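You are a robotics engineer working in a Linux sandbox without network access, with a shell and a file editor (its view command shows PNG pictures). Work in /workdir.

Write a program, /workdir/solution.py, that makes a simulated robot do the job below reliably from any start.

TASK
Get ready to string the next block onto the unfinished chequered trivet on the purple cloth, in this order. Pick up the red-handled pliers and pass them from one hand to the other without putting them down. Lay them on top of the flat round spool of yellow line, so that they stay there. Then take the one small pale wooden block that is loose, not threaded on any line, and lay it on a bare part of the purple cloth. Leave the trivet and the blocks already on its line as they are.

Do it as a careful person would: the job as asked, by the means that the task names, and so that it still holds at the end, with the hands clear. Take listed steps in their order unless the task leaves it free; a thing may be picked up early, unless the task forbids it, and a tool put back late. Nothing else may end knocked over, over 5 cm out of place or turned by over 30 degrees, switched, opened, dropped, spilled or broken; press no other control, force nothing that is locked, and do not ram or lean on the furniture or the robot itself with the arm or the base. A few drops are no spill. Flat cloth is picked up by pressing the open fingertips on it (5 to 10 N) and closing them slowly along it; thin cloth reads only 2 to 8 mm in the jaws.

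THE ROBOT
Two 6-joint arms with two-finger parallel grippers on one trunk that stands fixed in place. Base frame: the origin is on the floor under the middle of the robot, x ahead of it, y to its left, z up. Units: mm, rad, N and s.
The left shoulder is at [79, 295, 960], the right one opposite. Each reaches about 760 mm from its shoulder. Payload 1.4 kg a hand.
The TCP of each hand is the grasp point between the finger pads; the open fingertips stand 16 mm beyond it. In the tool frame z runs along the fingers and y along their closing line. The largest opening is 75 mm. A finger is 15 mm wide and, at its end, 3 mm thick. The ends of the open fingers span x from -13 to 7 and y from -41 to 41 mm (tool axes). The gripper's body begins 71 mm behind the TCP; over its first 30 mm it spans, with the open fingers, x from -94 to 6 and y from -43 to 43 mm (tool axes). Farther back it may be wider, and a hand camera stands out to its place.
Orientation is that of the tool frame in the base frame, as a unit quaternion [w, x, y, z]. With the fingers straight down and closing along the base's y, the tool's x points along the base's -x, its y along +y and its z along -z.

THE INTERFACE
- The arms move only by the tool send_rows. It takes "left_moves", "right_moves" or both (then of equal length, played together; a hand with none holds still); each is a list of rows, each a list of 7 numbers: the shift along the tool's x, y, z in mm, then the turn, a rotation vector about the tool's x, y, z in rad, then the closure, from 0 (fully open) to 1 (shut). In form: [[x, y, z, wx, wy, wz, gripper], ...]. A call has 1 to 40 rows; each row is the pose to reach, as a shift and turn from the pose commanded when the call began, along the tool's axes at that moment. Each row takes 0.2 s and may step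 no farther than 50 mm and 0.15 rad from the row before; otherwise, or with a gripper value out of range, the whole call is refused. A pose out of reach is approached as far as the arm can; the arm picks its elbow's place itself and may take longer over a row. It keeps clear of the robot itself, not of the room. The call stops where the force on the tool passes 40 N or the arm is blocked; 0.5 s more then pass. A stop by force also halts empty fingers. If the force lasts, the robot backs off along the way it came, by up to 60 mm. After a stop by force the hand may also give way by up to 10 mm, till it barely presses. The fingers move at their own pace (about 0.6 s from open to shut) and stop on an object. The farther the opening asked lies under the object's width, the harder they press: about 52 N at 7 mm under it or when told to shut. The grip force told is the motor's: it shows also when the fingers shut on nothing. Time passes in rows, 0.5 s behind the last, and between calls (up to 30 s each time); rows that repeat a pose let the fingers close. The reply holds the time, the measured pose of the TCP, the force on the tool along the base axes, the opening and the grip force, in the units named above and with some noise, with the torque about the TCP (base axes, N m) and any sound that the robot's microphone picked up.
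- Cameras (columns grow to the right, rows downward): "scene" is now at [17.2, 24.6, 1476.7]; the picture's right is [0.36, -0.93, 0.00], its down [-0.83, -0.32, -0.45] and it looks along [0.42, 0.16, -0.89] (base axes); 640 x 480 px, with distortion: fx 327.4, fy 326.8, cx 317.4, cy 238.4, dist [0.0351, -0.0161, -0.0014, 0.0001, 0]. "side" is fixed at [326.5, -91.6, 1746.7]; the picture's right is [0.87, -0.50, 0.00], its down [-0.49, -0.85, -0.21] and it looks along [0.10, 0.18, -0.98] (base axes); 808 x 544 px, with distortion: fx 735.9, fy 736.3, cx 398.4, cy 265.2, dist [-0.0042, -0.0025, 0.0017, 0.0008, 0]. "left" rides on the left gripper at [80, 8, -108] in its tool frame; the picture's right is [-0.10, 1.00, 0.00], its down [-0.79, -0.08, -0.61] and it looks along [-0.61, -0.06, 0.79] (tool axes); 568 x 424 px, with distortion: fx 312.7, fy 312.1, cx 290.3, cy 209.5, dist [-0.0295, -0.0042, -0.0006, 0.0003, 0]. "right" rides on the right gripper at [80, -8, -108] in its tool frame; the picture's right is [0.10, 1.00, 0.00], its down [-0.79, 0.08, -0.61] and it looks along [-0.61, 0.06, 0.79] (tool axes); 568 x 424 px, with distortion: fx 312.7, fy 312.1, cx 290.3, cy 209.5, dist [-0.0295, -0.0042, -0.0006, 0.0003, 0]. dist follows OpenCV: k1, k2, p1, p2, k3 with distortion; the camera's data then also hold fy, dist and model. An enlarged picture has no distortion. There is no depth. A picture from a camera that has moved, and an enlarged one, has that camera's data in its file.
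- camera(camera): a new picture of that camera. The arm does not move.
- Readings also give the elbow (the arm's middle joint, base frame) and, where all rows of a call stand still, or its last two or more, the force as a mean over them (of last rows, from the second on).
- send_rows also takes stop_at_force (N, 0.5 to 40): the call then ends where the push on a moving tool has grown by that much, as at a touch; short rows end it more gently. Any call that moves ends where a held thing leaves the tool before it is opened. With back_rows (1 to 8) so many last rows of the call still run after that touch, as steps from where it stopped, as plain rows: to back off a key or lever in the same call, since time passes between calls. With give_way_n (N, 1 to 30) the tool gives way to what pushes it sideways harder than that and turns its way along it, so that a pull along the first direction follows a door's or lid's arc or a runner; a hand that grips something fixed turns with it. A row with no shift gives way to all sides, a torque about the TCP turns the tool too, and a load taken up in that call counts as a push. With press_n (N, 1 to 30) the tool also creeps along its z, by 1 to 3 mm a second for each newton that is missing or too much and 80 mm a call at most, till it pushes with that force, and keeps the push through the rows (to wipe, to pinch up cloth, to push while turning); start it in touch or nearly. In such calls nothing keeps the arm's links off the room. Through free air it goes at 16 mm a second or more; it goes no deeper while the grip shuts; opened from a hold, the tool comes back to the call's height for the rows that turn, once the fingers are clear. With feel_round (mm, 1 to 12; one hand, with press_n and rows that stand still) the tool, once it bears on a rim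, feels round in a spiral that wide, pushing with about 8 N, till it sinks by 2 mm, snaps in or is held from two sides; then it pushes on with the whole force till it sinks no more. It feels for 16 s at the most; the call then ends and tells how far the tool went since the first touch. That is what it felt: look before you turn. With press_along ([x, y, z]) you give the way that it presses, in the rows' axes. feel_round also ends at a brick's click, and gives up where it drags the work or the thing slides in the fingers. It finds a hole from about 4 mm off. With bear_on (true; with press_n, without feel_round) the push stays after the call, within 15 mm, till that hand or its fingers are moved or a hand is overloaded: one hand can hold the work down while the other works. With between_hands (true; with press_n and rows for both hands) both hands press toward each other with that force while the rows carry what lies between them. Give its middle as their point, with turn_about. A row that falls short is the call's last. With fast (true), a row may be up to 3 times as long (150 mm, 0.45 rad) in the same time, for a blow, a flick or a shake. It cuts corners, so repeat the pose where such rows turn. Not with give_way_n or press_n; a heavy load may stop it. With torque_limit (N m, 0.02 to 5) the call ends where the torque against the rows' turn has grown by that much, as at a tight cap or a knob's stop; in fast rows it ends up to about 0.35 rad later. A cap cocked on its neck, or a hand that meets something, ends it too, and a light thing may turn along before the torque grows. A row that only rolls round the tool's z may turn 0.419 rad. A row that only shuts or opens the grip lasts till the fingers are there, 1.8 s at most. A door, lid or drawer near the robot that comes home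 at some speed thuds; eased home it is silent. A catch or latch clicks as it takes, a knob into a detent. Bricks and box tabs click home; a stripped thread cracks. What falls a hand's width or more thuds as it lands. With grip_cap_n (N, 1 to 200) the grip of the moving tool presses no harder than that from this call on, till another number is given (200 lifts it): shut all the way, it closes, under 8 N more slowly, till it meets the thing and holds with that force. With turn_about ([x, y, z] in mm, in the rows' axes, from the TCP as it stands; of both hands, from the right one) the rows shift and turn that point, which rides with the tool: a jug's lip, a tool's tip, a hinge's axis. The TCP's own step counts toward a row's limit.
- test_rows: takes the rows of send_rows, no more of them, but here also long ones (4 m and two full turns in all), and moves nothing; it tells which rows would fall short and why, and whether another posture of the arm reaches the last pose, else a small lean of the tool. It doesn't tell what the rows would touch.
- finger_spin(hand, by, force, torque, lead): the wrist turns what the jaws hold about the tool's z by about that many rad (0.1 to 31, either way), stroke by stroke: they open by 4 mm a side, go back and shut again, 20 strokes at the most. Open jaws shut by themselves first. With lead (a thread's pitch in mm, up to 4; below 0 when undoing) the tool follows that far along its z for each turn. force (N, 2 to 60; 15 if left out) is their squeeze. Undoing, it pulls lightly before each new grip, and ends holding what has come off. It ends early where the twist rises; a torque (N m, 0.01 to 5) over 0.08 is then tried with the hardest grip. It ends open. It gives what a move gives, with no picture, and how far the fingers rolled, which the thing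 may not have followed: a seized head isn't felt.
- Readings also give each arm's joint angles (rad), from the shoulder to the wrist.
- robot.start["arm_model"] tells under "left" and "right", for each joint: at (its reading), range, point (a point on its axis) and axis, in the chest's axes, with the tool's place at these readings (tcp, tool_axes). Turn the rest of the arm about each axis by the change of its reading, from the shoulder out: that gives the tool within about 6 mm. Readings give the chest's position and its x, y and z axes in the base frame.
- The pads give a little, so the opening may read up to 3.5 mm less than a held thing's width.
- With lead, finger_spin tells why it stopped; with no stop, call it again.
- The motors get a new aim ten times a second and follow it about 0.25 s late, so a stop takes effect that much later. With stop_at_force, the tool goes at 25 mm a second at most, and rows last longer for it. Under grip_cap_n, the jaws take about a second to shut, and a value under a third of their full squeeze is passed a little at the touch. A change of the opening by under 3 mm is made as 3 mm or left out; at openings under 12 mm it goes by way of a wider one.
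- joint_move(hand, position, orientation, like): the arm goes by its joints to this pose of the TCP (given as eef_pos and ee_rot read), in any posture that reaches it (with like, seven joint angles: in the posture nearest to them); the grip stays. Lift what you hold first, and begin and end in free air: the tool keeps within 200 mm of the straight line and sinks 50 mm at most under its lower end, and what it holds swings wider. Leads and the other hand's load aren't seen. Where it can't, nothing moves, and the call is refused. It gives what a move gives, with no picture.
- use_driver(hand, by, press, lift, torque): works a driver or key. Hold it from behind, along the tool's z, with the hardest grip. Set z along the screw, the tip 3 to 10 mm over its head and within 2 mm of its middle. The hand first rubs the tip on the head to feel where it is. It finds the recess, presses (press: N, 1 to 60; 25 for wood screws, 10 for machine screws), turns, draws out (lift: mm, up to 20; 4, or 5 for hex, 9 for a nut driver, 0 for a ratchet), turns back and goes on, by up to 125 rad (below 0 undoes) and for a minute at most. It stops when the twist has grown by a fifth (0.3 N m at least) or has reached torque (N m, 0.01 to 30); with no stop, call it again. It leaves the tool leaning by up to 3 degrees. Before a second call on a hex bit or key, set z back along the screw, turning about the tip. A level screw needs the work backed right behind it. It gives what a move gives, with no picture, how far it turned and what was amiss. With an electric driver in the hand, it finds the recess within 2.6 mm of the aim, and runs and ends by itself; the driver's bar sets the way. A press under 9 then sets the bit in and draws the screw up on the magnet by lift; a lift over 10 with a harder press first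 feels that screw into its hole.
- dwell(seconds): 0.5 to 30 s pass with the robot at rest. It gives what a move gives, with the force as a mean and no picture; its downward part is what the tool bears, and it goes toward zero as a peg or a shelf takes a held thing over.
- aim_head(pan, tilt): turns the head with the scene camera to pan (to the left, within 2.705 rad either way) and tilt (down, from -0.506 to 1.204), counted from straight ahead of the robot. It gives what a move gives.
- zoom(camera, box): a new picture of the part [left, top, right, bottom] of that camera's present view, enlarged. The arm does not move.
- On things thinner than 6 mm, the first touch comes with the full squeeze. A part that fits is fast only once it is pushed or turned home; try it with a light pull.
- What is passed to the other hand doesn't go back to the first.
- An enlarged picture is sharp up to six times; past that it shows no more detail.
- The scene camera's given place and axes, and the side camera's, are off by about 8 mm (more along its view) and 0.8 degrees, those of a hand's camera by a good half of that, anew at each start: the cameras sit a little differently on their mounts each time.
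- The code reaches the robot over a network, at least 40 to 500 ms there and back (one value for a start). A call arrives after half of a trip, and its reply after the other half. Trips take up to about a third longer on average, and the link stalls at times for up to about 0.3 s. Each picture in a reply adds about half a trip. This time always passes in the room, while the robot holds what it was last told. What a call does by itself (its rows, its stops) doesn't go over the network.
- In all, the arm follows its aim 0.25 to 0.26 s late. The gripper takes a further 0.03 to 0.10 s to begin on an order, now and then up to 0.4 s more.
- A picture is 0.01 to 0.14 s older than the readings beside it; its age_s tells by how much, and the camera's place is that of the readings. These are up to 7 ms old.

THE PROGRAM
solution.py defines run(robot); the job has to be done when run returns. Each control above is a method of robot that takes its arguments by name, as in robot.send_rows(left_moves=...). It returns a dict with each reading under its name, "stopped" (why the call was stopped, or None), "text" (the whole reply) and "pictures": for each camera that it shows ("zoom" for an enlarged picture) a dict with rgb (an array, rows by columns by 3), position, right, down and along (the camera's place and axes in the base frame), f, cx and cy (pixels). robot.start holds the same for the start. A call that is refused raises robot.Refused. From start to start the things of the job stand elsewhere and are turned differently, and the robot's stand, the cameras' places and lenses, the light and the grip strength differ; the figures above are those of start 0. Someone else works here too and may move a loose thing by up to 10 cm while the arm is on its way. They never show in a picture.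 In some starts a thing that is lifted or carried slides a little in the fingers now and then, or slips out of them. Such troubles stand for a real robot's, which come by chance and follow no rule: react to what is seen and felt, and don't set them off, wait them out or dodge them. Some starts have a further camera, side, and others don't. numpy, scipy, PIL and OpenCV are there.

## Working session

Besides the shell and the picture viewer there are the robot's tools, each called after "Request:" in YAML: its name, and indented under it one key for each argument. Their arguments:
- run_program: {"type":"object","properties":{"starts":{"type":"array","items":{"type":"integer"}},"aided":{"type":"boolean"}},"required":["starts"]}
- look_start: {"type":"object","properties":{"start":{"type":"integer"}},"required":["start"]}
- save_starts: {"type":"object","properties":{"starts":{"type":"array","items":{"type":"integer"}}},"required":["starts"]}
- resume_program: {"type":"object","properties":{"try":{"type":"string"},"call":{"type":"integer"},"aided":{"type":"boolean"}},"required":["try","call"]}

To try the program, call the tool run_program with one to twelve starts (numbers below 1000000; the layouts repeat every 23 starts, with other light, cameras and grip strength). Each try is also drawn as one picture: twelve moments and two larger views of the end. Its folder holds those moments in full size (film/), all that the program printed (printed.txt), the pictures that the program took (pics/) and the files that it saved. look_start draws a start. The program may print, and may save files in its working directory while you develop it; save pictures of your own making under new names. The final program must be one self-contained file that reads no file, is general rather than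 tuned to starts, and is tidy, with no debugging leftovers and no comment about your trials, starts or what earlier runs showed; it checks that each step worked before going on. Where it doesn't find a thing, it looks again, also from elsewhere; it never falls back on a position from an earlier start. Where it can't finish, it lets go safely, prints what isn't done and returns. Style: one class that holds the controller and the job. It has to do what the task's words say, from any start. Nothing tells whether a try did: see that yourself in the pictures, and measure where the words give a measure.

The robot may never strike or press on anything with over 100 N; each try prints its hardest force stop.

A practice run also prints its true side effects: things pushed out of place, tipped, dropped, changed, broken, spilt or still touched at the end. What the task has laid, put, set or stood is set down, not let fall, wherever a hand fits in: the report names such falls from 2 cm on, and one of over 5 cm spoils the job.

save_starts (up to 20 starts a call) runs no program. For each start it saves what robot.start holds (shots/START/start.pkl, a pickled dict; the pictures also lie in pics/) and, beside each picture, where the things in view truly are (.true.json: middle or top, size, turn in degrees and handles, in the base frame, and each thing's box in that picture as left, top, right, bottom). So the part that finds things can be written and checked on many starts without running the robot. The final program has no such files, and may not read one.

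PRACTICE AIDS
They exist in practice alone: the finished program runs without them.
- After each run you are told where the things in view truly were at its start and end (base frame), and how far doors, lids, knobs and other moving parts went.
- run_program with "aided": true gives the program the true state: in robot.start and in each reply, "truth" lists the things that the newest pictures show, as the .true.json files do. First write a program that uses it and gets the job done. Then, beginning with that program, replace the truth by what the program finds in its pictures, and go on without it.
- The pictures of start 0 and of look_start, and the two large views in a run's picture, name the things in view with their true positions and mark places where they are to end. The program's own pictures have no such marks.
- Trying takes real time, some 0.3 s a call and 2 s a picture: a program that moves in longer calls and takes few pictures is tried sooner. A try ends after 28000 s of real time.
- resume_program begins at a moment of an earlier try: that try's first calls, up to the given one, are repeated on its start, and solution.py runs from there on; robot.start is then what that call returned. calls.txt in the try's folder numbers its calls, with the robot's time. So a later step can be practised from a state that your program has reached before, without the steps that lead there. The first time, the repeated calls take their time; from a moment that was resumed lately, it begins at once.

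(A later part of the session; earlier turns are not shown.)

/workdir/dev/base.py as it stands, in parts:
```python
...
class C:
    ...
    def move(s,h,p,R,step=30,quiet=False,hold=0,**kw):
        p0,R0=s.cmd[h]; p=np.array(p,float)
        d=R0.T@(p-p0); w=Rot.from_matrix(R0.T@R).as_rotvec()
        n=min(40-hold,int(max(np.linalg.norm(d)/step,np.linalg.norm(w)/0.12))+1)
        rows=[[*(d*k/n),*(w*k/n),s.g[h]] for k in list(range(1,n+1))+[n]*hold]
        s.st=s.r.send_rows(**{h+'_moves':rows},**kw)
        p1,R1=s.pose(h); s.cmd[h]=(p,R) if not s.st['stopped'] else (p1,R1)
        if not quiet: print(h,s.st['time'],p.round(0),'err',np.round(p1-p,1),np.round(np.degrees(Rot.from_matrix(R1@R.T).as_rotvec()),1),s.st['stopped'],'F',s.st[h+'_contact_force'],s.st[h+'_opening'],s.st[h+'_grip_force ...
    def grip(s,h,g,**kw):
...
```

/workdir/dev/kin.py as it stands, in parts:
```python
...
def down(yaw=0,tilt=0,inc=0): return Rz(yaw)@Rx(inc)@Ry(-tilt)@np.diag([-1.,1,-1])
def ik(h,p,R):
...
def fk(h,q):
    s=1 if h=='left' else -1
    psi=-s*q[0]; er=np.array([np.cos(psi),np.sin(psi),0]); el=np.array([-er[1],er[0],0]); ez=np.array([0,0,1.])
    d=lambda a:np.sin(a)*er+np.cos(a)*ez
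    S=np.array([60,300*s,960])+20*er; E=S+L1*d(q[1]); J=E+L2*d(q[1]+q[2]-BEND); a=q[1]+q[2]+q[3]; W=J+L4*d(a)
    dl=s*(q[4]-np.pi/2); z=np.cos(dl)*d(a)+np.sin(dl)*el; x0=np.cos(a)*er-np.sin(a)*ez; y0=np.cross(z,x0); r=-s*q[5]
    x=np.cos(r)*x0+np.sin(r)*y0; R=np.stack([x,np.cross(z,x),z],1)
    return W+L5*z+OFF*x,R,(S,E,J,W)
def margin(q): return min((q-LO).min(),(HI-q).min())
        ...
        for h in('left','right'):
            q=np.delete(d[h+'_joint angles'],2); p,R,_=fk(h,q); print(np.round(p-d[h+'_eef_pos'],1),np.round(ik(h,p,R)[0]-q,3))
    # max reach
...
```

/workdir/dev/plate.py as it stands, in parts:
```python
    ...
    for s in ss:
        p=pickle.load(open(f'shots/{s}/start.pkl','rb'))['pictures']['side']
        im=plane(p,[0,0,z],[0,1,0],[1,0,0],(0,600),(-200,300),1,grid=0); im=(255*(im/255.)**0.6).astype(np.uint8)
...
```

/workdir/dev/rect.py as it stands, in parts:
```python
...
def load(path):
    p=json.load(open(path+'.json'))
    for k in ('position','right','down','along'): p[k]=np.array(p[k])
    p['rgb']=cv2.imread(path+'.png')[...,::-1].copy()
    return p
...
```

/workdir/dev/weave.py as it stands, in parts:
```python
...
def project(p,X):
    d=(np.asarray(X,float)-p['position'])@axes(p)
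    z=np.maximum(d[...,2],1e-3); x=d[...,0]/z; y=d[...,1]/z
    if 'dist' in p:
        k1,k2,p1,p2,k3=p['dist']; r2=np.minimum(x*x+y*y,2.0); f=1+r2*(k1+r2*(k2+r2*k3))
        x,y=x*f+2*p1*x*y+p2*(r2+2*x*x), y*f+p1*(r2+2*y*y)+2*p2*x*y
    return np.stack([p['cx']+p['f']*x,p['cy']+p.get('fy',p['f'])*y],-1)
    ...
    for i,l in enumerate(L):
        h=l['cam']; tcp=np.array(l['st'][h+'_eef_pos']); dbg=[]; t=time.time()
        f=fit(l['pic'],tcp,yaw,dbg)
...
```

View /workdir/dev/m1.png

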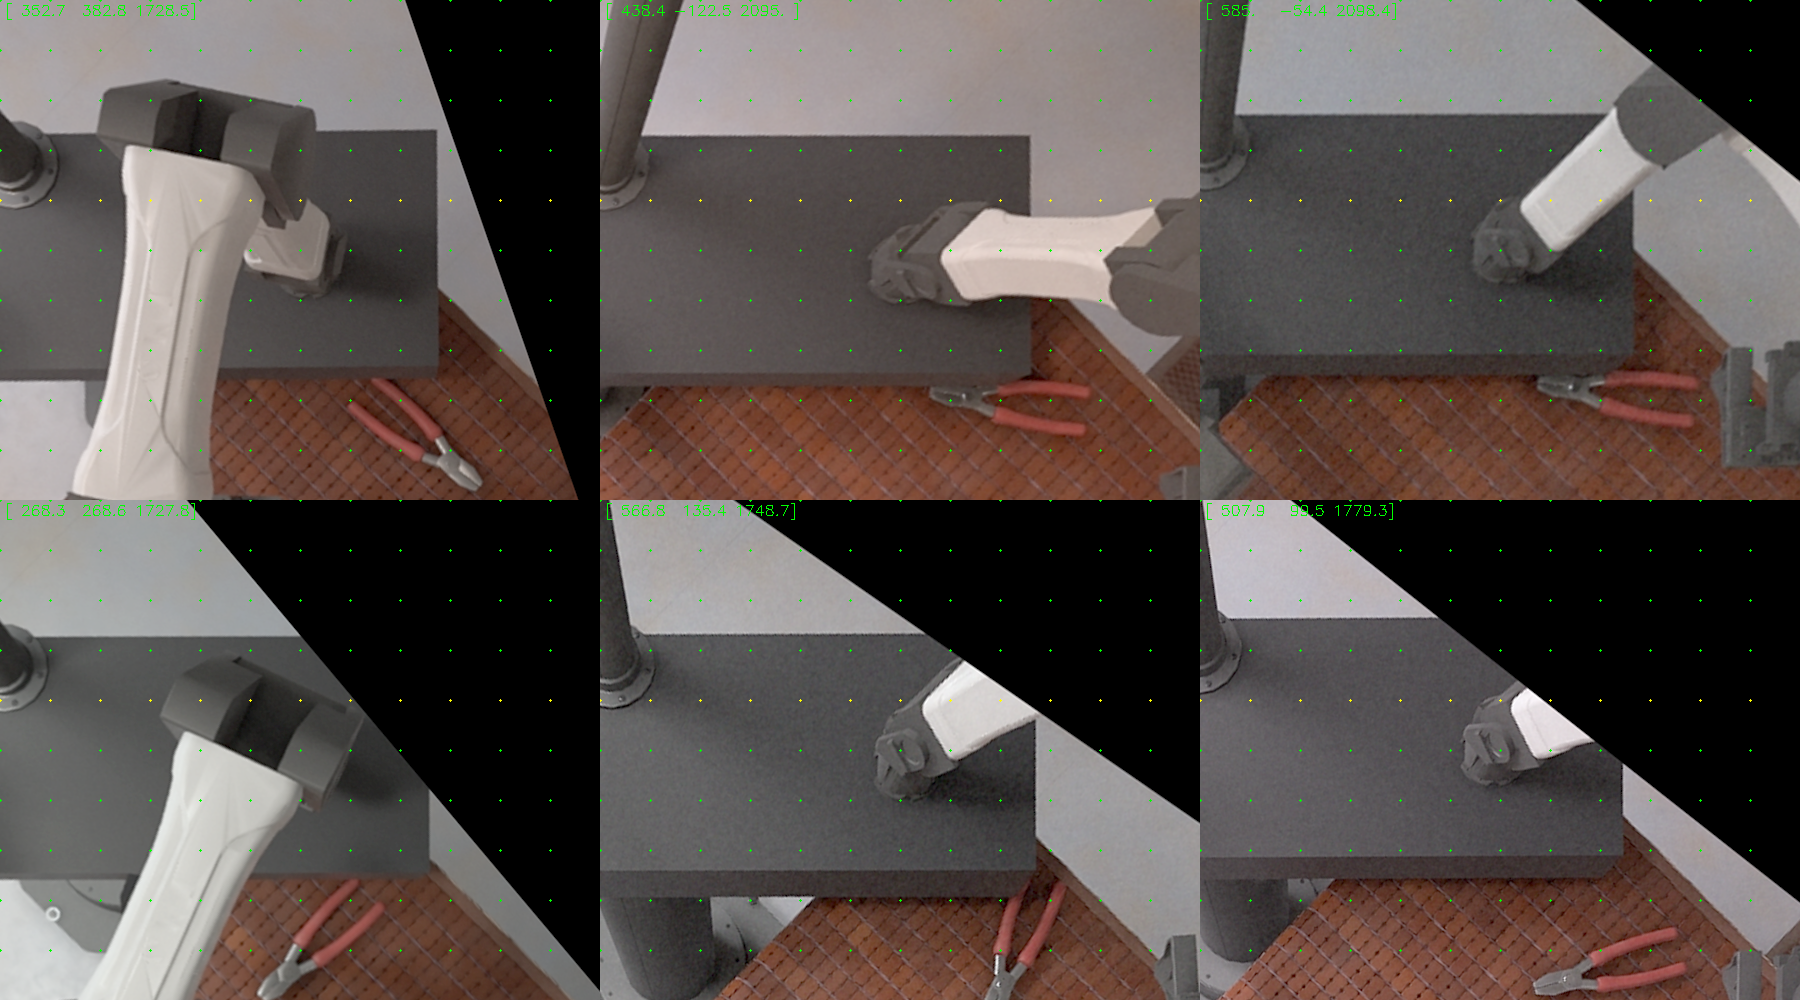

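```bash
cd /workdir; cat > dev/base2.py <<'E'
import numpy as np, cv2, os, sys, pickle, time
sys.path.insert(0,'/workdir/dev')
from kin import *
np.set_printoptions(suppress=True,linewidth=200)
PLAY=np.array([5,13,10,7,4,5])*1e-3
def quat(q): return Rot.from_quat([q[1],q[2],q[3],q[0]]).as_matrix()
class C:
    def __init__(s,robot):
        s.r=robot; s.st=robot.start; s.g={'left':0,'right':0}; s.log=[]
        s.aim={h:s.q(h) for h in s.g}; s.bias={h:np.zeros(6) for h in s.g}
        s.T={t['name']:t for t in robot.start.get('truth',[])}
        s.f=open('dbg.txt','w')
    def pr(s,*a): print(*a,file=s.f,flush=True)
    def q(s,h): return np.delete(s.st[h+'_joint angles'],2)
    def pose(s,h): return np.array(s.st[h+'_eef_pos']),quat(s.st[h+'_ee_rot'])
    def send(s,h,aims,**kw):
        while len(aims):
            p0,R0,_=fk(h,s.aim[h]); rows=[]
            for q in aims[:40]:
                p,R,_=fk(h,q); w=Rot.from_matrix(R0.T@R).as_rotvec()
                if np.linalg.norm(w)>2.5: break
                rows.append([*(R0.T@(p-p0)),*w,s.g[h]])
            s.st=s.r.send_rows(**{h+'_moves':rows},**kw); s.aim[h]=aims[len(rows)-1]; aims=aims[len(rows):]
            odd=[l for l in s.st['text'].split('\n') if not l.startswith(('left_','right_','time','chest','head','left joints','right joints'))]
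            if odd or s.st['stopped']:
                s.pr('   ODD',s.st['stopped'],odd)
                if s.st['stopped'] or 'reach' in str(odd): s.aim[h]=s.q(h); return False
        return True
    def follow(s,h,path,**kw):
        last=s.q(h); aims=[]; lead=np.clip((s.aim[h]-last-s.bias[h])/PLAY,-1,1)*0.5
        for q in path:
            d=q-last; lead=np.where(abs(d)>1e-3,np.sign(d),lead); last=np.where(abs(d)>1e-3,q,last); aims.append(q+s.bias[h]+lead*PLAY)
        q0=s.q(h); ok=s.send(h,aims,**kw); s.lead=lead
        return ok
    def travel(s,h,p,R,step=25,**kw):
        q1,sl=ik(h,p,R); q0=s.q(h)
        if sl<0 or margin(q1)<0.01: s.pr('BAD',q1,sl)
        ts=np.linspace(0,1,30); P=[fk(h,q0+(q1-q0)*t) for t in ts]
        L=sum(np.linalg.norm(a[0]-b[0]) for a,b in zip(P,P[1:])); A=sum(Rot.from_matrix(a[1].T@b[1]).magnitude() for a,b in zip(P,P[1:]))
        n=int(1.5*max(L/step,A/0.11))+1; ts=np.arange(1,n+1)/n; ts=ts*ts*(3-2*ts)
        s.follow(h,[q0+(q1-q0)*t for t in ts],**kw); s.rep(h,p,R,'travel')
    def line(s,h,p,R,step=12,**kw):
        p=np.array(p,float); p0,R0=s.pose(h); w=Rot.from_matrix(R0.T@R).as_rotvec(); n=int(max(np.linalg.norm(p-p0)/step,np.linalg.norm(w)/0.08))+1
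        path=[ik(h,p0+(p-p0)*k/n,R0@Rot.from_rotvec(w*k/n).as_matrix())[0] for k in range(1,n+1)]
        s.follow(h,path,**kw); s.rep(h,p,R,'line')
    def settle(s,h,p,R,tol=1.5):
        for i in range(4):
            if np.linalg.norm(s.pose(h)[0]-p)<tol: break
            qt=ik(h,p,R)[0]; q=s.q(h); d=qt-q; sg=np.sign(d)
            lead=np.maximum((s.aim[h]-q)*sg,0.9*PLAY+s.bias[h]*sg)
            s.send(h,[np.where(abs(d)>1.5e-3,qt+sg*lead,s.aim[h])]); s.rep(h,p,R,' settle')
    def rep(s,h,p,R,w):
        p1,R1=s.pose(h)
        s.pr(w,h,s.st['time'],np.round(p),'err',np.round(p1-p,1),np.round(np.degrees(Rot.from_matrix(R1@R.T).as_rotvec()),1),'F',s.st[h+'_contact_force'],s.st[h+'_opening'],s.st[h+'_grip_force'])
    def grip(s,h,g,**kw):
        s.g[h]=g; s.send(h,[s.aim[h]],**kw); s.pr('grip',h,s.st['time'],s.st[h+'_opening'],s.st[h+'_grip_force'],s.st[h+'_eef_pos'],'F',s.st['left_contact_force'],s.st['right_contact_force'])
    def pic(s,cam,tag='',box=None):
        r=s.r.camera(camera=cam) if box is None else s.r.zoom(camera=cam,box=box)
        p=r['pictures'][cam if box is None else 'zoom']
        s.log.append(dict(cam=cam,tag=tag,pic=p,st={k:v for k,v in s.st.items() if k not in('pictures',)},truth=r.get('truth')))
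        for t in r.get('truth') or []:
            s.T[t['name']]=t
            if t['name'] in s.watch: s.pr('   truth',tag,{k:v for k,v in t.items() if k not in('box','size')})
        return p
    watch=('pliers',)
    def save(s): pickle.dump(s.log,open('log.pkl','wb'))
E
cat > solution.py <<'E'
import sys; sys.path.insert(0,'/workdir/dev')
from base2 import *
import weave
def run(robot):
    c=C(robot); D=np.radians; Z=np.array([0,0,1.])
    c.pic('side')
    P=c.T['pliers']; yaw=D(P['yaw']); e=np.array([np.cos(yaw),np.sin(yaw),0]); hd=np.array(P['handles'][0])-P['centre']
    v=np.cross(Z,e); mid=np.array(P['centre'],float)-v*8*np.sign(hd@v); mid[2]=776
    c.travel('right',[330,-330,950],down(0,0.2))
    uL=50; uR=0
    g=mid+uL*e
    sgn=max((1,-1),key=lambda s_:-abs(ik('left',g,down(yaw+(0 if s_>0 else np.pi)))[0][5]))
    R=down(yaw+(0 if sgn>0 else np.pi))   # head toward -x of the tool if sgn>0
    c.pr('sgn',sgn)
    c.travel('left',g+Z*80,R); c.settle('left',g+Z*80,R); c.pic('left','hover')
    c.line('left',g+Z*12,R); c.settle('left',g+Z*12,R); c.pic('left','low')
    c.line('left',g-Z*4,R,step=6); c.grip('left',1); c.pic('left','gripped')
    c.line('left',g+Z*80,R); c.pic('left','lifted'); c.pic('side','lifted')
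    H=np.array([420,20,920.])
    RL=np.array([[0,0,-1.],[1,0,0],[0,-1,0]]).T; RR=np.array([[0,0,-1.],[-1,0,0],[0,1,0]]).T
    c.travel('left',H,RL,step=20); c.settle('left',H,RL); c.pic('left','offer'); c.pic('side','offer')
    G=H+Z*sgn*(uR-uL)+np.array([0,-16,0])
    c.travel('right',G+[0,-80,0],RR); c.settle('right',G+[0,-80,0],RR); c.pic('right','face'); 
    c.line('right',G+[0,-35,0],RR); c.settle('right',G+[0,-35,0],RR); c.pic('right','near')
    c.line('right',G,RR,step=8); c.settle('right',G,RR); c.pic('right','in'); c.pic('left','in')
    p=c.pic('side'); u=weave.project(p,H); c.pic('side','z',box=[int(u[0]-90),int(u[1]-60),int(u[0]+90),int(u[1]+60)])
    c.grip('right',1); c.pic('right','both'); c.grip('left',0); c.pic('right','taken')
    c.line('left',H+[0,70,0],RL); c.travel('left',[350,420,950],down(0.3,0.2)); c.pic('right','taken2')
    S=np.array(c.T['line spool']['centre'],float); R=down(np.arctan2(S[1]+300,S[0]-60)); S[2]=798
    c.travel('right',S+Z*50,R,step=20); c.settle('right',S+Z*50,R); c.pic('right','over'); c.pic('side','over')
    c.line('right',S+Z*10,R,step=8); c.settle('right',S+Z*10,R); c.line('right',S-Z*6,R,step=4); c.pic('right','down')
    c.grip('right',0); c.pic('right','open'); c.line('right',S+Z*70,R); c.pic('right','up'); c.pic('side','end')
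    c.save()
E
```

```text
(no output)
```

Request:
run_program:
  starts: [0]
  aided: true

```text
start 0: the program crashed; ended at 79 s after 54 calls; force stops 0; side effects: pliers was dragged, not carried; picture: runs/005_start0/film.png
truly, at the start (base frame, mm): pliers middle [269.0, 356.0, 768.0], turned -23.0 degrees; line spool middle [496.0, -91.0, 771.0], turned -9.0 degrees; pale wooden block middle [641.0, 28.0, 764.0], turned -134.0 degrees; microfibre cloth middle [491.0, 216.0, 761.0], its own corners [[456.0, 336.0, 762.0], [381.0, 153.0, 762.0], [527.0, 93.0, 762.0], [601.0, 282.0, 762.0]], 100% lying open; block pair middle [427.0, 191.0, 767.0], turned to -0.1 degrees (shut 0.0, open 16.0); block pair middle [434.0, 216.0, 767.0], turned to -0.1 degrees (shut 0.0, open 16.0); block pair middle [442.0, 241.0, 767.0], turned to -1.5 degrees (shut 0.0, open 16.0); inner strung block middle [452.0, 186.0, 766.0], turned -17.0 degrees; block pair middle [449.0, 265.0, 767.0], turned to 0.0 degrees (shut 0.0, open 16.0); outer strung block middle [446.0, 160.0, 766.0], turned -3.0 degrees; block pair middle [459.0, 208.0, 766.0], turned to -0.1 degrees (shut 0.0, open 16.0); block pair middle [466.0, 233.0, 766.0], turned to -0.8 degrees (shut 0.0, open 16.0); working line middle [424.0, 116.0, 762.0]; block pair middle [457.0, 290.0, 767.0], turned to 0.1 degrees (shut 0.0, open 16.0); spool line middle [440.0, -67.0, 764.0]; block pair middle [474.0, 258.0, 766.0], turned to 0.0 degrees (shut 0.0, open 16.0)
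truly, at the end (base frame, mm): pliers middle [323.0, 380.0, 768.0], turned 0.0 degrees; line spool middle [541.0, -89.0, 771.0], turned -1.0 degrees; pale wooden block middle [641.0, 28.0, 764.0], turned -134.0 degrees; microfibre cloth middle [491.0, 216.0, 761.0], its own corners [[456.0, 336.0, 762.0], [381.0, 153.0, 762.0], [527.0, 93.0, 762.0], [601.0, 282.0, 762.0]], 100% lying open; spool line middle [482.0, -73.0, 764.0]; threading needle middle [447.0, 34.0, 761.0], turned -35.0 degrees; dark wooden block middle [658.0, -118.0, 768.0], turned -16.0 degrees; dark wooden block middle [680.0, -111.0, 768.0], turned -48.0 degrees; working line middle [424.0, 116.0, 762.0]; block pair middle [457.0, 290.0, 767.0], turned to 0.1 degrees (shut 0.0, open 16.0); dark wooden block middle [687.0, -131.0, 776.0], turned 49.0 degrees; dark wooden block middle [687.0, -106.0, 776.0], turned 24.0 degrees; dark wooden block middle [685.0, -140.0, 768.0], turned -55.0 degrees; dark wooden block middle [690.0, -99.0, 768.0], turned -51.0 degrees; block pair middle [449.0, 265.0, 767.0], turned to 0.0 degrees (shut 0.0, open 16.0); green dish middle [697.0, -131.0, 772.0], turned -135.0 degrees
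truly, parts that move: block pair turns from 0 (shut) to 16 (open) degrees: -0.1 at the start, -0.1 to -0.1 on the way, -0.1 at the end; block pair turns from 0 (shut) to 16 (open) degrees: -0.1 at the start, -0.1 to -0.1 on the way, -0.1 at the end; block pair turns from 0 (shut) to 16 (open) degrees: -1.5 at the start, -1.5 to -1.5 on the way, -1.5 at the end; block pair turns from 0 (shut) to 16 (open) degrees: 0 at the start, 0 to 0 on the way, 0 at the end; block pair turns from 0 (shut) to 16 (open) degrees: -0.1 at the start, -0.1 to -0.1 on the way, -0.1 at the end; block pair turns from 0 (shut) to 16 (open) degrees: -0.8 at the start, -0.8 to -0.8 on the way, -0.8 at the end; block pair turns from 0 (shut) to 16 (open) degrees: 0.1 at the start, 0.1 to 0.1 on the way, 0.1 at the end; block pair turns from 0 (shut) to 16 (open) degrees: 0 at the start, 0 to 0 on the way, 0 at the end
Traceback (most recent call last):
  File "solution.py", line 30, in run
    c.travel('right',S+Z*50,R,step=20); c.settle('right',S+Z*50,R); c.pic('right','over'); c.pic('side','over')
                                        ~~~~~~~~^^^^^^^^^^^^^^^^^^
  File "/workdir/dev/base2.py", line 51, in settle
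    s.send(h,[np.where(abs(d)>1.5e-3,qt+sg*lead,s.aim[h])]); s.rep(h,p,R,' settle')
    ~~~~~~^^^^^^^^^^^^^^^^^^^^^^^^^^^^^^^^^^^^^^^^^^^^^^^^^
  File "/workdir/dev/base2.py", line 23, in send
    s.st=s.r.send_rows(**{h+'_moves':rows},**kw); s.aim[h]=aims[len(rows)-1]; aims=aims[len(rows):]
         ~~~~~~~~~~~~~^^^^^^^^^^^^^^^^^^^^^^^^^^
Refused: row 1 steps farther than a row can; nothing moved
```

```bash
cd /workdir; cut -c1-260 runs/005_start0/dbg.txt; ls runs/005_start0/pics | grep png | tr '\n' ' '
```

```text
   truth  {'name': 'pliers', 'centre': [269.0, 356.0, 768.0], 'yaw': -23.0, 'tilt': 1, 'foot_top_z': [758.0, 777.0], 'handles': [[235.0, 379.0, 767.0]]}
travel right 4.7 [ 330 -330  950] err [-0.9  0.9  0.1] [ 0.2 -0.  -0.1] F [2.0, -1.0, 0.4] 75.0 0.1
sgn 1
travel left 7.7 [312. 329. 856.] err [-1.7  0.7 -0.4] [-0.  -0.2  0. ] F [5.5, -1.4, -1.2] 75.0 0.0
 settle left 8.7 [312. 329. 856.] err [-1.6 -0.6 -0.4] [-0.1  0.6 -0.2] F [-4.9, 1.3, 0.4] 75.0 0.1
 settle left 9.7 [312. 329. 856.] err [-0.9  0.7 -1.2] [-0.1  0.   0. ] F [4.1, -0.1, -1.3] 75.0 0.1
 settle left 10.7 [312. 329. 856.] err [-1.3 -0.4 -0.6] [-0.   0.5 -0.2] F [-3.1, 0.6, -0.3] 75.0 0.0
   truth hover {'name': 'pliers', 'centre': [269.0, 356.0, 768.0], 'yaw': -23.0, 'tilt': 1, 'foot_top_z': [758.0, 777.0], 'handles': [[235.0, 379.0, 767.0]]}
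line left 13.1 [312. 329. 788.] err [-3.5 -0.8  2.4] [ 0.1  0.3 -0.1] F [-1.1, 0.4, 6.1] 74.9 0.1
 settle left 14.1 [312. 329. 788.] err [-2.8 -0.2  2.1] [0.2 1.  0.3] F [-5.8, -1.8, 6.4] 74.8 0.1
 settle left 15.1 [312. 329. 788.] err [-2.8  0.3  1.8] [0.1 0.9 0.3] F [-1.9, -1.8, 9.7] 74.8 0.0
 settle left 16.1 [312. 329. 788.] err [-2.5  0.   2.4] [0.  0.2 0.2] F [2.9, -1.3, 4.5] 74.7 0.0
 settle left 17.0 [312. 329. 788.] err [-2.3  0.1  2.1] [0.1 0.3 0.2] F [-4.6, -0.8, 6.5] 74.8 0.1
   truth low {'name': 'pliers', 'centre': [323.0, 380.0, 768.0], 'yaw': 0.0, 'tilt': 1, 'foot_top_z': [758.0, 777.0], 'handles': [[283.0, 387.0, 767.0]]}
line left 19.1 [312. 329. 772.] err [-3.6  0.2 15.5] [ 1.5  0.9 -0.2] F [-4.8, -5.4, 18.8] 74.6 0.1
grip left 20.6 0.0 37.6 [309.9, 329.5, 775.1] F [-2.1, -0.9, 7.0] [2.2, -0.6, 1.0]
   truth gripped {'name': 'pliers', 'centre': [323.0, 380.0, 768.0], 'yaw': 0.0, 'tilt': 1, 'foot_top_z': [758.0, 777.0], 'handles': [[283.0, 387.0, 767.0]]}
line left 23.1 [312. 329. 856.] err [-0.8  1.1  1. ] [ 0.1 -0.1 -0.1] F [-3.4, -2.1, -1.7] 0.0 37.4
   truth lifted {'name': 'pliers', 'centre': [323.0, 380.0, 768.0], 'yaw': 0.0, 'tilt': 1, 'foot_top_z': [758.0, 777.0], 'handles': [[283.0, 387.0, 767.0]]}
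   truth lifted {'name': 'pliers', 'centre': [323.0, 380.0, 768.0], 'yaw': 0.0, 'tilt': 1, 'foot_top_z': [758.0, 777.0], 'handles': [[283.0, 387.0, 767.0]]}
travel left 31.2 [420.  20. 920.] err [-2.4 -0.7 -4.6] [0.2 1.  0.1] F [-2.2, 0.5, 4.4] 0.0 37.6
 settle left 32.4 [420.  20. 920.] err [-0.4  0.7 -2.7] [ 0.1  0.3 -0.2] F [-3.1, 0.5, -1.5] 0.0 37.6
 settle left 33.4 [420.  20. 920.] err [ 0.3 -1.6  4.9] [-0.6 -1.  -0.2] F [-0.3, 0.6, -0.7] 0.0 37.9
 settle left 34.4 [420.  20. 920.] err [-1.6  1.5 -4.7] [0.5 0.6 0.1] F [1.0, -0.7, 1.4] 0.0 37.5
 settle left 35.4 [420.  20. 920.] err [-1.  -1.1  1.3] [-0.2  0.   0. ] F [-0.3, 1.4, -2.5] 0.0 37.5
   truth offer {'name': 'pliers', 'centre': [323.0, 380.0, 768.0], 'yaw': 0.0, 'tilt': 1, 'foot_top_z': [758.0, 777.0], 'handles': [[283.0, 387.0, 767.0]]}
   truth offer {'name': 'pliers', 'centre': [323.0, 380.0, 768.0], 'yaw': 0.0, 'tilt': 1, 'foot_top_z': [758.0, 777.0], 'handles': [[283.0, 387.0, 767.0]]}
travel right 42.9 [420. -76. 870.] err [-4.3  0.5 -3.1] [0.1 0.7 0.3] F [-1.0, -0.6, -0.6] 75.0 0.1
 settle right 43.9 [420. -76. 870.] err [ 0.1 -0.4 -2. ] [-0.1  0.1 -0.1] F [-0.6, 0.9, -2.9] 75.0 0.0
 settle right 44.9 [420. -76. 870.] err [0.6 1.6 2.6] [ 0.3 -0.5  0.1] F [-0.9, -1.2, -1.9] 75.0 0.1
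 settle right 45.9 [420. -76. 870.] err [ 0.8 -0.4  0.1] [-0.1  0.  -0.1] F [-1.6, -1.0, 1.4] 75.0 0.1
   truth face {'name': 'pliers', 'centre': [323.0, 380.0, 768.0], 'yaw': 0.0, 'tilt': 1, 'foot_top_z': [758.0, 777.0], 'handles': [[283.0, 387.0, 767.0]]}
line right 47.9 [420. -31. 870.] err [0.2 2.2 1. ] [0.2 0.1 0.1] F [-3.2, -1.8, 2.6] 75.0 0.0
 settle right 49.0 [420. -31. 870.] err [0.1 0.5 0.8] [0.1 0.1 0. ] F [1.9, 0.6, -1.6] 75.0 0.1
   truth near {'name': 'pliers', 'centre': [323.0, 380.0, 768.0], 'yaw': 0.0, 'tilt': 1, 'foot_top_z': [758.0, 777.0], 'handles': [[283.0, 387.0, 767.0]]}
line right 51.2 [420.   4. 870.] err [-1.1  1.3 -0.3] [0.2 0.1 0.3] F [-3.3, -2.1, 2.5] 75.0 0.1
 settle right 52.2 [420.   4. 870.] err [-0.3 -1.  -3.8] [-0.3  0.5 -0.1] F [2.1, 0.7, -1.3] 75.0 0.0
 settle right 53.1 [420.   4. 870.] err [-0.5  1.7  3.5] [ 0.3 -0.2  0.1] F [0.6, -1.6, -2.3] 75.0 0.0
 settle right 54.1 [420.   4. 870.] err [0.3 0.2 0.2] [ 0.  -0.5  0. ] F [0.0, 0.1, -0.1] 75.0 0.0
   truth in {'name': 'pliers', 'centre': [323.0, 380.0, 768.0], 'yaw': 0.0, 'tilt': 1, 'foot_top_z': [758.0, 777.0], 'handles': [[283.0, 387.0, 767.0]]}
   truth in {'name': 'pliers', 'centre': [323.0, 380.0, 768.0], 'yaw': 0.0, 'tilt': 1, 'foot_top_z': [758.0, 777.0], 'handles': [[283.0, 387.0, 767.0]]}
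   truth  {'name': 'pliers', 'centre': [323.0, 380.0, 768.0], 'yaw': 0.0, 'tilt': 1, 'foot_top_z': [758.0, 777.0], 'handles': [[283.0, 387.0, 767.0]]}
   truth z {'name': 'pliers', 'centre': [323.0, 380.0, 768.0], 'yaw': 0.0, 'tilt': 1, 'foot_top_z': [758.0, 777.0], 'handles': [[283.0, 387.0, 767.0]]}
grip right 57.3 0.0 40.0 [420.7, 3.8, 870.2] F [-0.9, 0.1, -0.2] [-2.4, -0.7, 1.5]
   truth both {'name': 'pliers', 'centre': [323.0, 380.0, 768.0], 'yaw': 0.0, 'tilt': 1, 'foot_top_z': [758.0, 777.0], 'handles': [[283.0, 387.0, 767.0]]}
grip left 59.1 74.7 0.1 [419.6, 18.4, 921.8] F [0.5, 0.3, -3.1] [-1.5, 0.0, 3.3]
   truth taken {'name': 'pliers', 'centre': [323.0, 380.0, 768.0], 'yaw': 0.0, 'tilt': 1, 'foot_top_z': [758.0, 777.0], 'handles': [[283.0, 387.0, 767.0]]}
line left 61.5 [420.  90. 920.] err [ 0.1  0.4 -2.4] [-0.   0.5  0.2] F [4.4, -1.1, -5.0] 74.7 0.0
travel left 68.4 [350 420 950] err [-0.2  0.7  0.9] [ 0.2 -0.2 -0.2] F [1.5, -0.4, -1.7] 74.7 0.1
   truth taken2 {'name': 'pliers', 'centre': [323.0, 380.0, 768.0], 'yaw': 0.0, 'tilt': 1, 'foot_top_z': [758.0, 777.0], 'handles': [[283.0, 387.0, 767.0]]}
BAD [0.45083953 1.32565459 0.2402     1.57573806 1.57079633 0.        ] -12.449627533582543
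travel right 75.1 [500. -87. 848.] err [ 11.5   7.9 -15.6] [ 2.6 -5.3 -0. ] F [-2.7, -2.0, -2.3] 0.0 40.7
 settle right 76.1 [500. -87. 848.] err [-19.6 -11.  -10.6] [-0.7  1.4  0.1] F [9.7, 4.5, -4.2] 0.0 39.9
 settle right 77.0 [500. -87. 848.] err [-43.5 -20.    6.5] [-2.3  4.4  0.2] F [13.4, 5.6, 0.4] 0.0 40.1
 settle right 78.2 [500. -87. 848.] err [-52.9 -26.5 -14. ] [ 0.   0.  -0.3] F [9.2, 4.3, -0.5] 0.0 40.3
000_left.png 000_right.png 000_scene.png 000_side.png 001_side.png 008_left.png 015_left.png 019_left.png 021_left.png 022_side.png 029_left.png 030_side.png 036_right.png 040_right.png 046_right.png 047_left.png 048_side.png 049_zoom.png 051_right.png 054_right.png 058_right.png 
```

View /workdir/runs/005_start0/film.png

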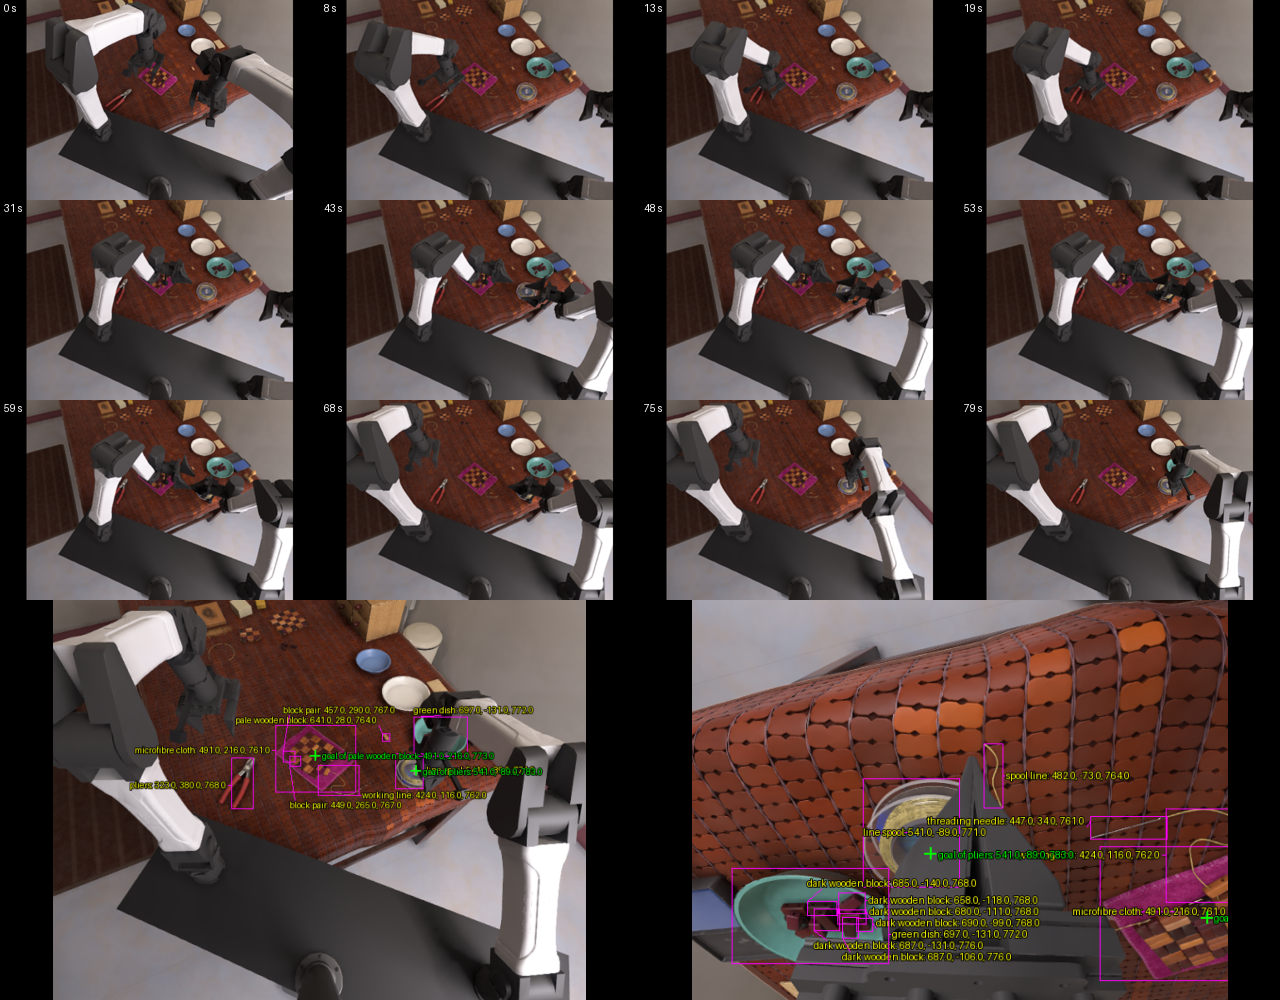

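```bash
cd /workdir; cat > solution.py <<'E'
import sys; sys.path.insert(0,'/workdir/dev')
from base2 import *
def run(robot):
    c=C(robot); D=np.radians; out=[]
    c.travel('right',[330,-330,950],down(0,0.2))
    h='left'
    for p,R in (([420,400,860],down(0,0.1)),([680,330,860],down(0,0.65))):
        c.travel(h,np.array(p),R); q0=ik(h,p,R)[0]; sg=np.array([1,1,-1,1,1,1.])
        seq=list(range(0,30,3))+list(range(30,-30,-3))+list(range(-30,0,3))
        for a in seq:
            c.send(h,[q0+sg*a*1e-3]); out.append((a,(c.q(h)-q0)*sg*1e3,c.st['time']))
        for a,n in ((30,1),(0,1),(30,5),(0,5),(-30,5),(0,1),(-30,1),(-30,1),(-30,1),(0,10),(0,1),(0,1)):
            a0=c.aim[h]; c.send(h,[a0+(q0+sg*a*1e-3-a0)*k/n for k in range(1,n+1)]); out.append((a,(c.q(h)-q0)*sg*1e3,c.st['time']))
    pickle.dump(out,open('out.pkl','wb'))
E
cat > dev/plotid.py <<'E'
import pickle,sys,numpy as np,cv2
ims=[]
for run in sys.argv[1:]:
    o=pickle.load(open(f'runs/{run}/out.pkl','rb')); im=np.full((330,1500,3),255,np.uint8)
    cols=[(255,0,0),(0,160,0),(0,0,255),(200,0,200),(0,180,180),(180,180,0)]
    for y in range(-40,41,10): cv2.line(im,(0,165-4*y),(1500,165-4*y),(220,220,220))
    for j in range(7):
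        pts=np.array([[10+14*i,165-4*(a if j==6 else q[j])] for i,(a,q,t) in enumerate(o)],np.int32)
        cv2.polylines(im,[pts],False,cols[j] if j<6 else (0,0,0),1 if j<6 else 2,cv2.LINE_AA)
    ims.append(im)
cv2.imwrite('dev/m1.png',np.vstack(ims))
E
```

```text
(no output)
```

Request:
run_program:
  starts: [2]

```text
start 2: the program ran to its end; ended at 107 s after 107 calls; force stops 0; side effects: none; picture: runs/006_start2/film.png
truly, at the start (base frame, mm): pliers middle [277.0, 325.0, 768.0], turned 122.0 degrees; line spool middle [589.0, -66.0, 771.0], turned -101.0 degrees; pale wooden block middle [643.0, 120.0, 764.0], turned -136.0 degrees; microfibre cloth middle [562.0, 216.0, 761.0], its own corners [[527.0, 336.0, 762.0], [452.0, 153.0, 762.0], [598.0, 93.0, 762.0], [672.0, 282.0, 762.0]], 100% lying open; block pair middle [497.0, 191.0, 767.0], turned to -0.0 degrees (shut 0.0, open 16.0); block pair middle [505.0, 216.0, 767.0], turned to -0.1 degrees (shut 0.0, open 16.0); working line middle [495.0, 116.0, 762.0]; outer strung block middle [517.0, 160.0, 766.0], turned -3.0 degrees; block pair middle [512.0, 241.0, 767.0], turned to -1.5 degrees (shut 0.0, open 16.0); inner strung block middle [523.0, 186.0, 766.0], turned -17.0 degrees; block pair middle [530.0, 208.0, 766.0], turned to -0.1 degrees (shut 0.0, open 16.0); block pair middle [520.0, 265.0, 767.0], turned to 0.0 degrees (shut 0.0, open 16.0); block pair middle [537.0, 233.0, 766.0], turned to -0.8 degrees (shut 0.0, open 16.0); block pair middle [547.0, 176.0, 766.0], turned to -0.1 degrees (shut 0.0, open 16.0); block pair middle [527.0, 290.0, 767.0], turned to 0.1 degrees (shut 0.0, open 16.0); block pair middle [554.0, 201.0, 766.0], turned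 to -0.1 degrees (shut 0.0, open 16.0)
truly, at the end (base frame, mm): pliers middle [277.0, 325.0, 768.0], turned 122.0 degrees; line spool middle [589.0, -66.0, 771.0], turned -101.0 degrees; pale wooden block middle [643.0, 120.0, 764.0], turned -136.0 degrees; microfibre cloth middle [562.0, 216.0, 761.0], its own corners [[527.0, 336.0, 762.0], [452.0, 153.0, 762.0], [598.0, 93.0, 762.0], [672.0, 282.0, 762.0]], 100% lying open; block pair middle [626.0, 260.0, 767.0], turned to 0.1 degrees (shut 0.0, open 16.0); block pair middle [601.0, 268.0, 766.0], turned to 0.1 degrees (shut 0.0, open 16.0); block pair middle [619.0, 235.0, 767.0], turned to 0.0 degrees (shut 0.0, open 16.0); block pair middle [577.0, 275.0, 766.0], turned to 0.1 degrees (shut 0.0, open 16.0); block pair middle [594.0, 243.0, 766.0], turned to 0.0 degrees (shut 0.0, open 16.0); block pair middle [552.0, 282.0, 766.0], turned to 0.1 degrees (shut 0.0, open 16.0); block pair middle [569.0, 250.0, 766.0], turned to 0.0 degrees (shut 0.0, open 16.0); block pair middle [611.0, 211.0, 766.0], turned to 0.8 degrees (shut 0.0, open 16.0); block pair middle [586.0, 218.0, 766.0], turned to 0.1 degrees (shut 0.0, open 16.0); block pair middle [545.0, 258.0, 766.0], turned to 0.0 degrees (shut 0.0, open 16.0); block pair middle [527.0, 290.0, 767.0], turned to 0.1 degrees (shut 0.0, open 16.0); unfinished trivet middle [562.0, 226.0, 766.0], turned -107.0 degrees
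truly, parts that move: block pair turns from 0 (shut) to 16 (open) degrees: -0 at the start, -0 to -0 on the way, -0 at the end; block pair turns from 0 (shut) to 16 (open) degrees: -0.1 at the start, -0.1 to -0.1 on the way, -0.1 at the end; block pair turns from 0 (shut) to 16 (open) degrees: -1.5 at the start, -1.5 to -1.5 on the way, -1.5 at the end; block pair turns from 0 (shut) to 16 (open) degrees: -0.1 at the start, -0.1 to -0.1 on the way, -0.1 at the end; block pair turns from 0 (shut) to 16 (open) degrees: 0 at the start, 0 to 0 on the way, 0 at the end; block pair turns from 0 (shut) to 16 (open) degrees: -0.8 at the start, -0.8 to -0.8 on the way, -0.8 at the end; block pair turns from 0 (shut) to 16 (open) degrees: -0.1 at the start, -0.1 to -0.1 on the way, -0.1 at the end; block pair turns from 0 (shut) to 16 (open) degrees: 0.1 at the start, 0.1 to 0.1 on the way, 0.1 at the end
```

```bash
cd /workdir; python3 dev/plotid.py 006_start2; python3 - <<'E'
import pickle,numpy as np
np.set_printoptions(suppress=True)
o=pickle.load(open('runs/006_start2/out.pkl','rb'))
for a,q,t in o[38:52]+o[90:]: print(a,q.round())
E
```

```text
-6 [ -9. -14. -14. -11.  -8. -10.]
-3 [ -5. -11.  -5.  -2.  -5.  -8.]
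30 [28. 24. 25. 27. 28. 23.]
0 [ 5. 16.  7. -2.  6.  6.]
30 [26. 23. 25. 29. 27. 27.]
0 [ 5. 17.  6.  3.  7.  9.]
-30 [-26.  -9. -14. -16. -26. -27.]
0 [-5. -7. -7. -1. -5. -1.]
-30 [-26. -14. -26. -30. -22. -29.]
-30 [-26. -12. -26. -30. -22. -29.]
-30 [-26. -12. -26. -30. -22. -29.]
0 [ -4. -11.  -8.  -1.  -7.   1.]
0 [ -4. -11.  -8.  -1.  -7.  -1.]
0 [ -4. -11.  -8.  -1.  -7.  -1.]
-6 [-11. -16. -18. -14. -13. -13.]
-3 [ -7. -12.  -6.  -2.  -4.  -9.]
30 [26. 28. 43. 33. 22. 26.]
0 [ 3. 21. 15.  9.  5.  5.]
30 [23. 21. 17. 18. 19. 26.]
0 [ 2. 17.  5.  4.  5.  8.]
-30 [-28. -25. -53. -38. -30. -25.]
0 [ -5. -23. -46. -23.  -0.  -2.]
-30 [-26. -26. -44. -33. -25. -30.]
-30 [-26. -26. -44. -33. -23. -30.]
-30 [-26. -26. -44. -33. -23. -30.]
0 [ -7. -16. -16.  -7.  -6.  -8.]
0 [ -7. -16. -16.  -7.  -6.  -8.]
0 [ -7. -16. -14.  -7.  -6.  -8.]
```

View /workdir/dev/m1.png

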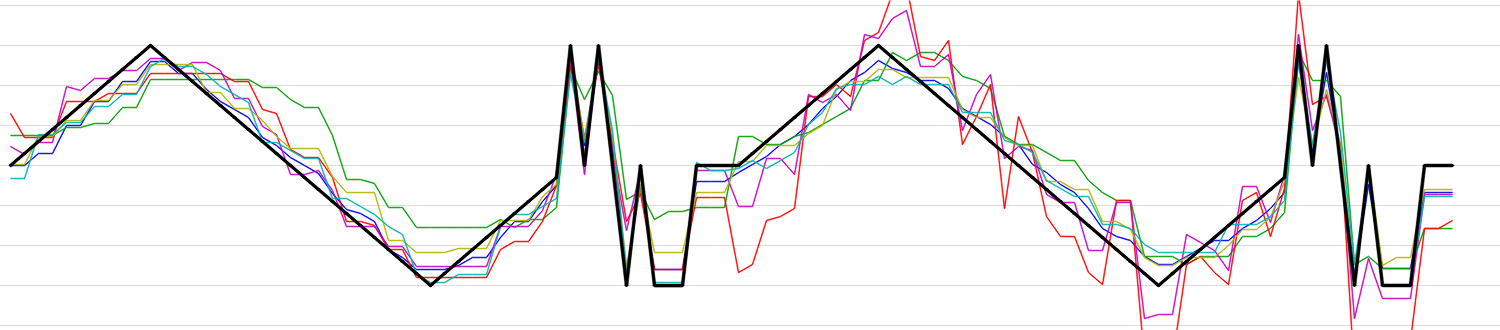

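```bash
cd /workdir; cat > dev/base3.py <<'E'
from base2 import *
import base2
PLAY=np.array([4,12,8,4,4,5])*1e-3
class C(base2.C):
    def __init__(s,robot):
        super().__init__(robot); s.cmd={h:s.pose(h) for h in s.g}; s.trim={h:np.zeros(3) for h in s.g}
    def sendp(s,h,poses,**kw):
        while len(poses):
            p0,R0=s.cmd[h]; rows=[]
            for p,R in poses[:40]:
                w=Rot.from_matrix(R0.T@R).as_rotvec()
                if np.linalg.norm(w)>2.5: break
                rows.append([*(R0.T@(p-p0)),*w,s.g[h]])
            s.st=s.r.send_rows(**{h+'_moves':rows},**kw); s.cmd[h]=poses[len(rows)-1]; poses=poses[len(rows):]
            odd=[l for l in s.st['text'].split('\n') if not l.startswith(('left_','right_','time','chest','head','left joints','right joints'))]
            if odd or s.st['stopped']:
                s.pr('   ODD',s.st['stopped'],odd)
                if s.st['stopped'] or 'reach' in str(odd): s.cmd[h]=s.pose(h); return False
        return True
    def follow(s,h,path,**kw):
        last=s.q(h); poses=[]; lead=np.zeros(6)
        for q in path:
            d=q-last; mv=abs(d)>2e-3; lead=np.where(mv,np.sign(d),lead); last=np.where(mv,q,last)
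            p,R,_=fk(h,q+lead*PLAY); poses.append((p+s.trim[h],R))
        return s.sendp(h,poses,**kw)
    def settle(s,h,p,R,tol=2.5):
        for i in range(3):
            e=p-s.pose(h)[0]; s.trim[h]=s.trim[h]+0.5*e
            if np.linalg.norm(e)<tol: break
            s.line(h,p,R)
    def grip(s,h,g,**kw):
        s.g[h]=g; s.sendp(h,[s.cmd[h]],**kw); s.pr('grip',h,s.st['time'],s.st[h+'_opening'],s.st[h+'_grip_force'],s.st[h+'_eef_pos'],'F',s.st['left_contact_force'],s.st['right_contact_force'])
E
cat > solution.py <<'E'
import sys; sys.path.insert(0,'/workdir/dev')
from base3 import *
import weave
def run(robot):
    c=C(robot); D=np.radians; Z=np.array([0,0,1.])
    c.pic('side')
    c.travel('right',[330,-330,950],down(0,0.2))
    uL=50; uR=0
    def plan():
        P=c.T['pliers']; yaw=D(P['yaw']); e=np.array([np.cos(yaw),np.sin(yaw),0]); hd=np.array(P['handles'][0])-P['centre']
        v=np.cross(Z,e); mid=np.array(P['centre'],float)-v*8*np.sign(hd@v); mid[2]=776
        g=mid+uL*e
        sgn=max((1,-1),key=lambda s_:-abs(ik('left',g,down(yaw+(0 if s_>0 else np.pi)))[0][5]))
        return g,down(yaw+(0 if sgn>0 else np.pi)),sgn
    while True:
        g,R,sgn=plan()
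        c.travel('left',g+Z*80,R); c.settle('left',g+Z*80,R); c.pic('left','hover')
        for z in (55,30):
            c.line('left',g+Z*z,R); c.settle('left',g+Z*z,R); c.pic('left','low')
        if np.linalg.norm(plan()[0]-g)<5: break
        c.line('left',g+Z*80,R)
    c.line('left',g-Z*4,R,step=6); c.grip('left',1); c.pic('left','gripped')
    c.line('left',g+Z*80,R); c.settle('left',g+Z*80,R); c.pic('left','lifted')
    H=np.array([420,20,930.+(50 if sgn>0 else 0)])
    RL=np.array([[0,0,-1.],[1,0,0],[0,-1,0]]).T; RR=np.array([[0,0,-1.],[-1,0,0],[0,1,0]]).T
    c.travel('left',H,RL,step=20); c.settle('left',H,RL); c.pic('left','offer')
    G=H+Z*sgn*(uR-uL)+np.array([0,-16,0])
    c.travel('right',G+[0,-80,0],RR); c.settle('right',G+[0,-80,0],RR); c.pic('right','face'); 
    c.line('right',G+[0,-35,0],RR); c.settle('right',G+[0,-35,0],RR); c.pic('right','near')
    c.line('right',G,RR,step=8); c.settle('right',G,RR); c.pic('right','in'); c.pic('left','in')
    p=c.pic('side'); u=weave.project(p,H); c.pic('side','z',box=[int(u[0]-90),int(u[1]-60),int(u[0]+90),int(u[1]+60)])
    c.grip('right',1); c.pic('right','both'); c.grip('left',0); c.pic('right','taken')
    c.line('left',H+[0,70,0],RL); c.travel('left',[350,420,950],down(0.3,0.2)); c.pic('right','taken2')
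    S=np.array(c.T['line spool']['centre'],float); R=down(np.arctan2(S[1]+300,S[0]-60),0.1); S[2]=798
    c.travel('right',S+Z*40,R,step=20); c.settle('right',S+Z*40,R); c.pic('right','over')
    c.line('right',S+Z*12,R,step=8); c.settle('right',S+Z*12,R); c.line('right',S-Z*6,R,step=4); c.pic('right','down')
    c.grip('right',0); c.pic('right','open'); c.line('right',S+Z*40,R); c.pic('right','up'); c.pic('side','end')
    c.save()
E
```

```text
(no output)
```

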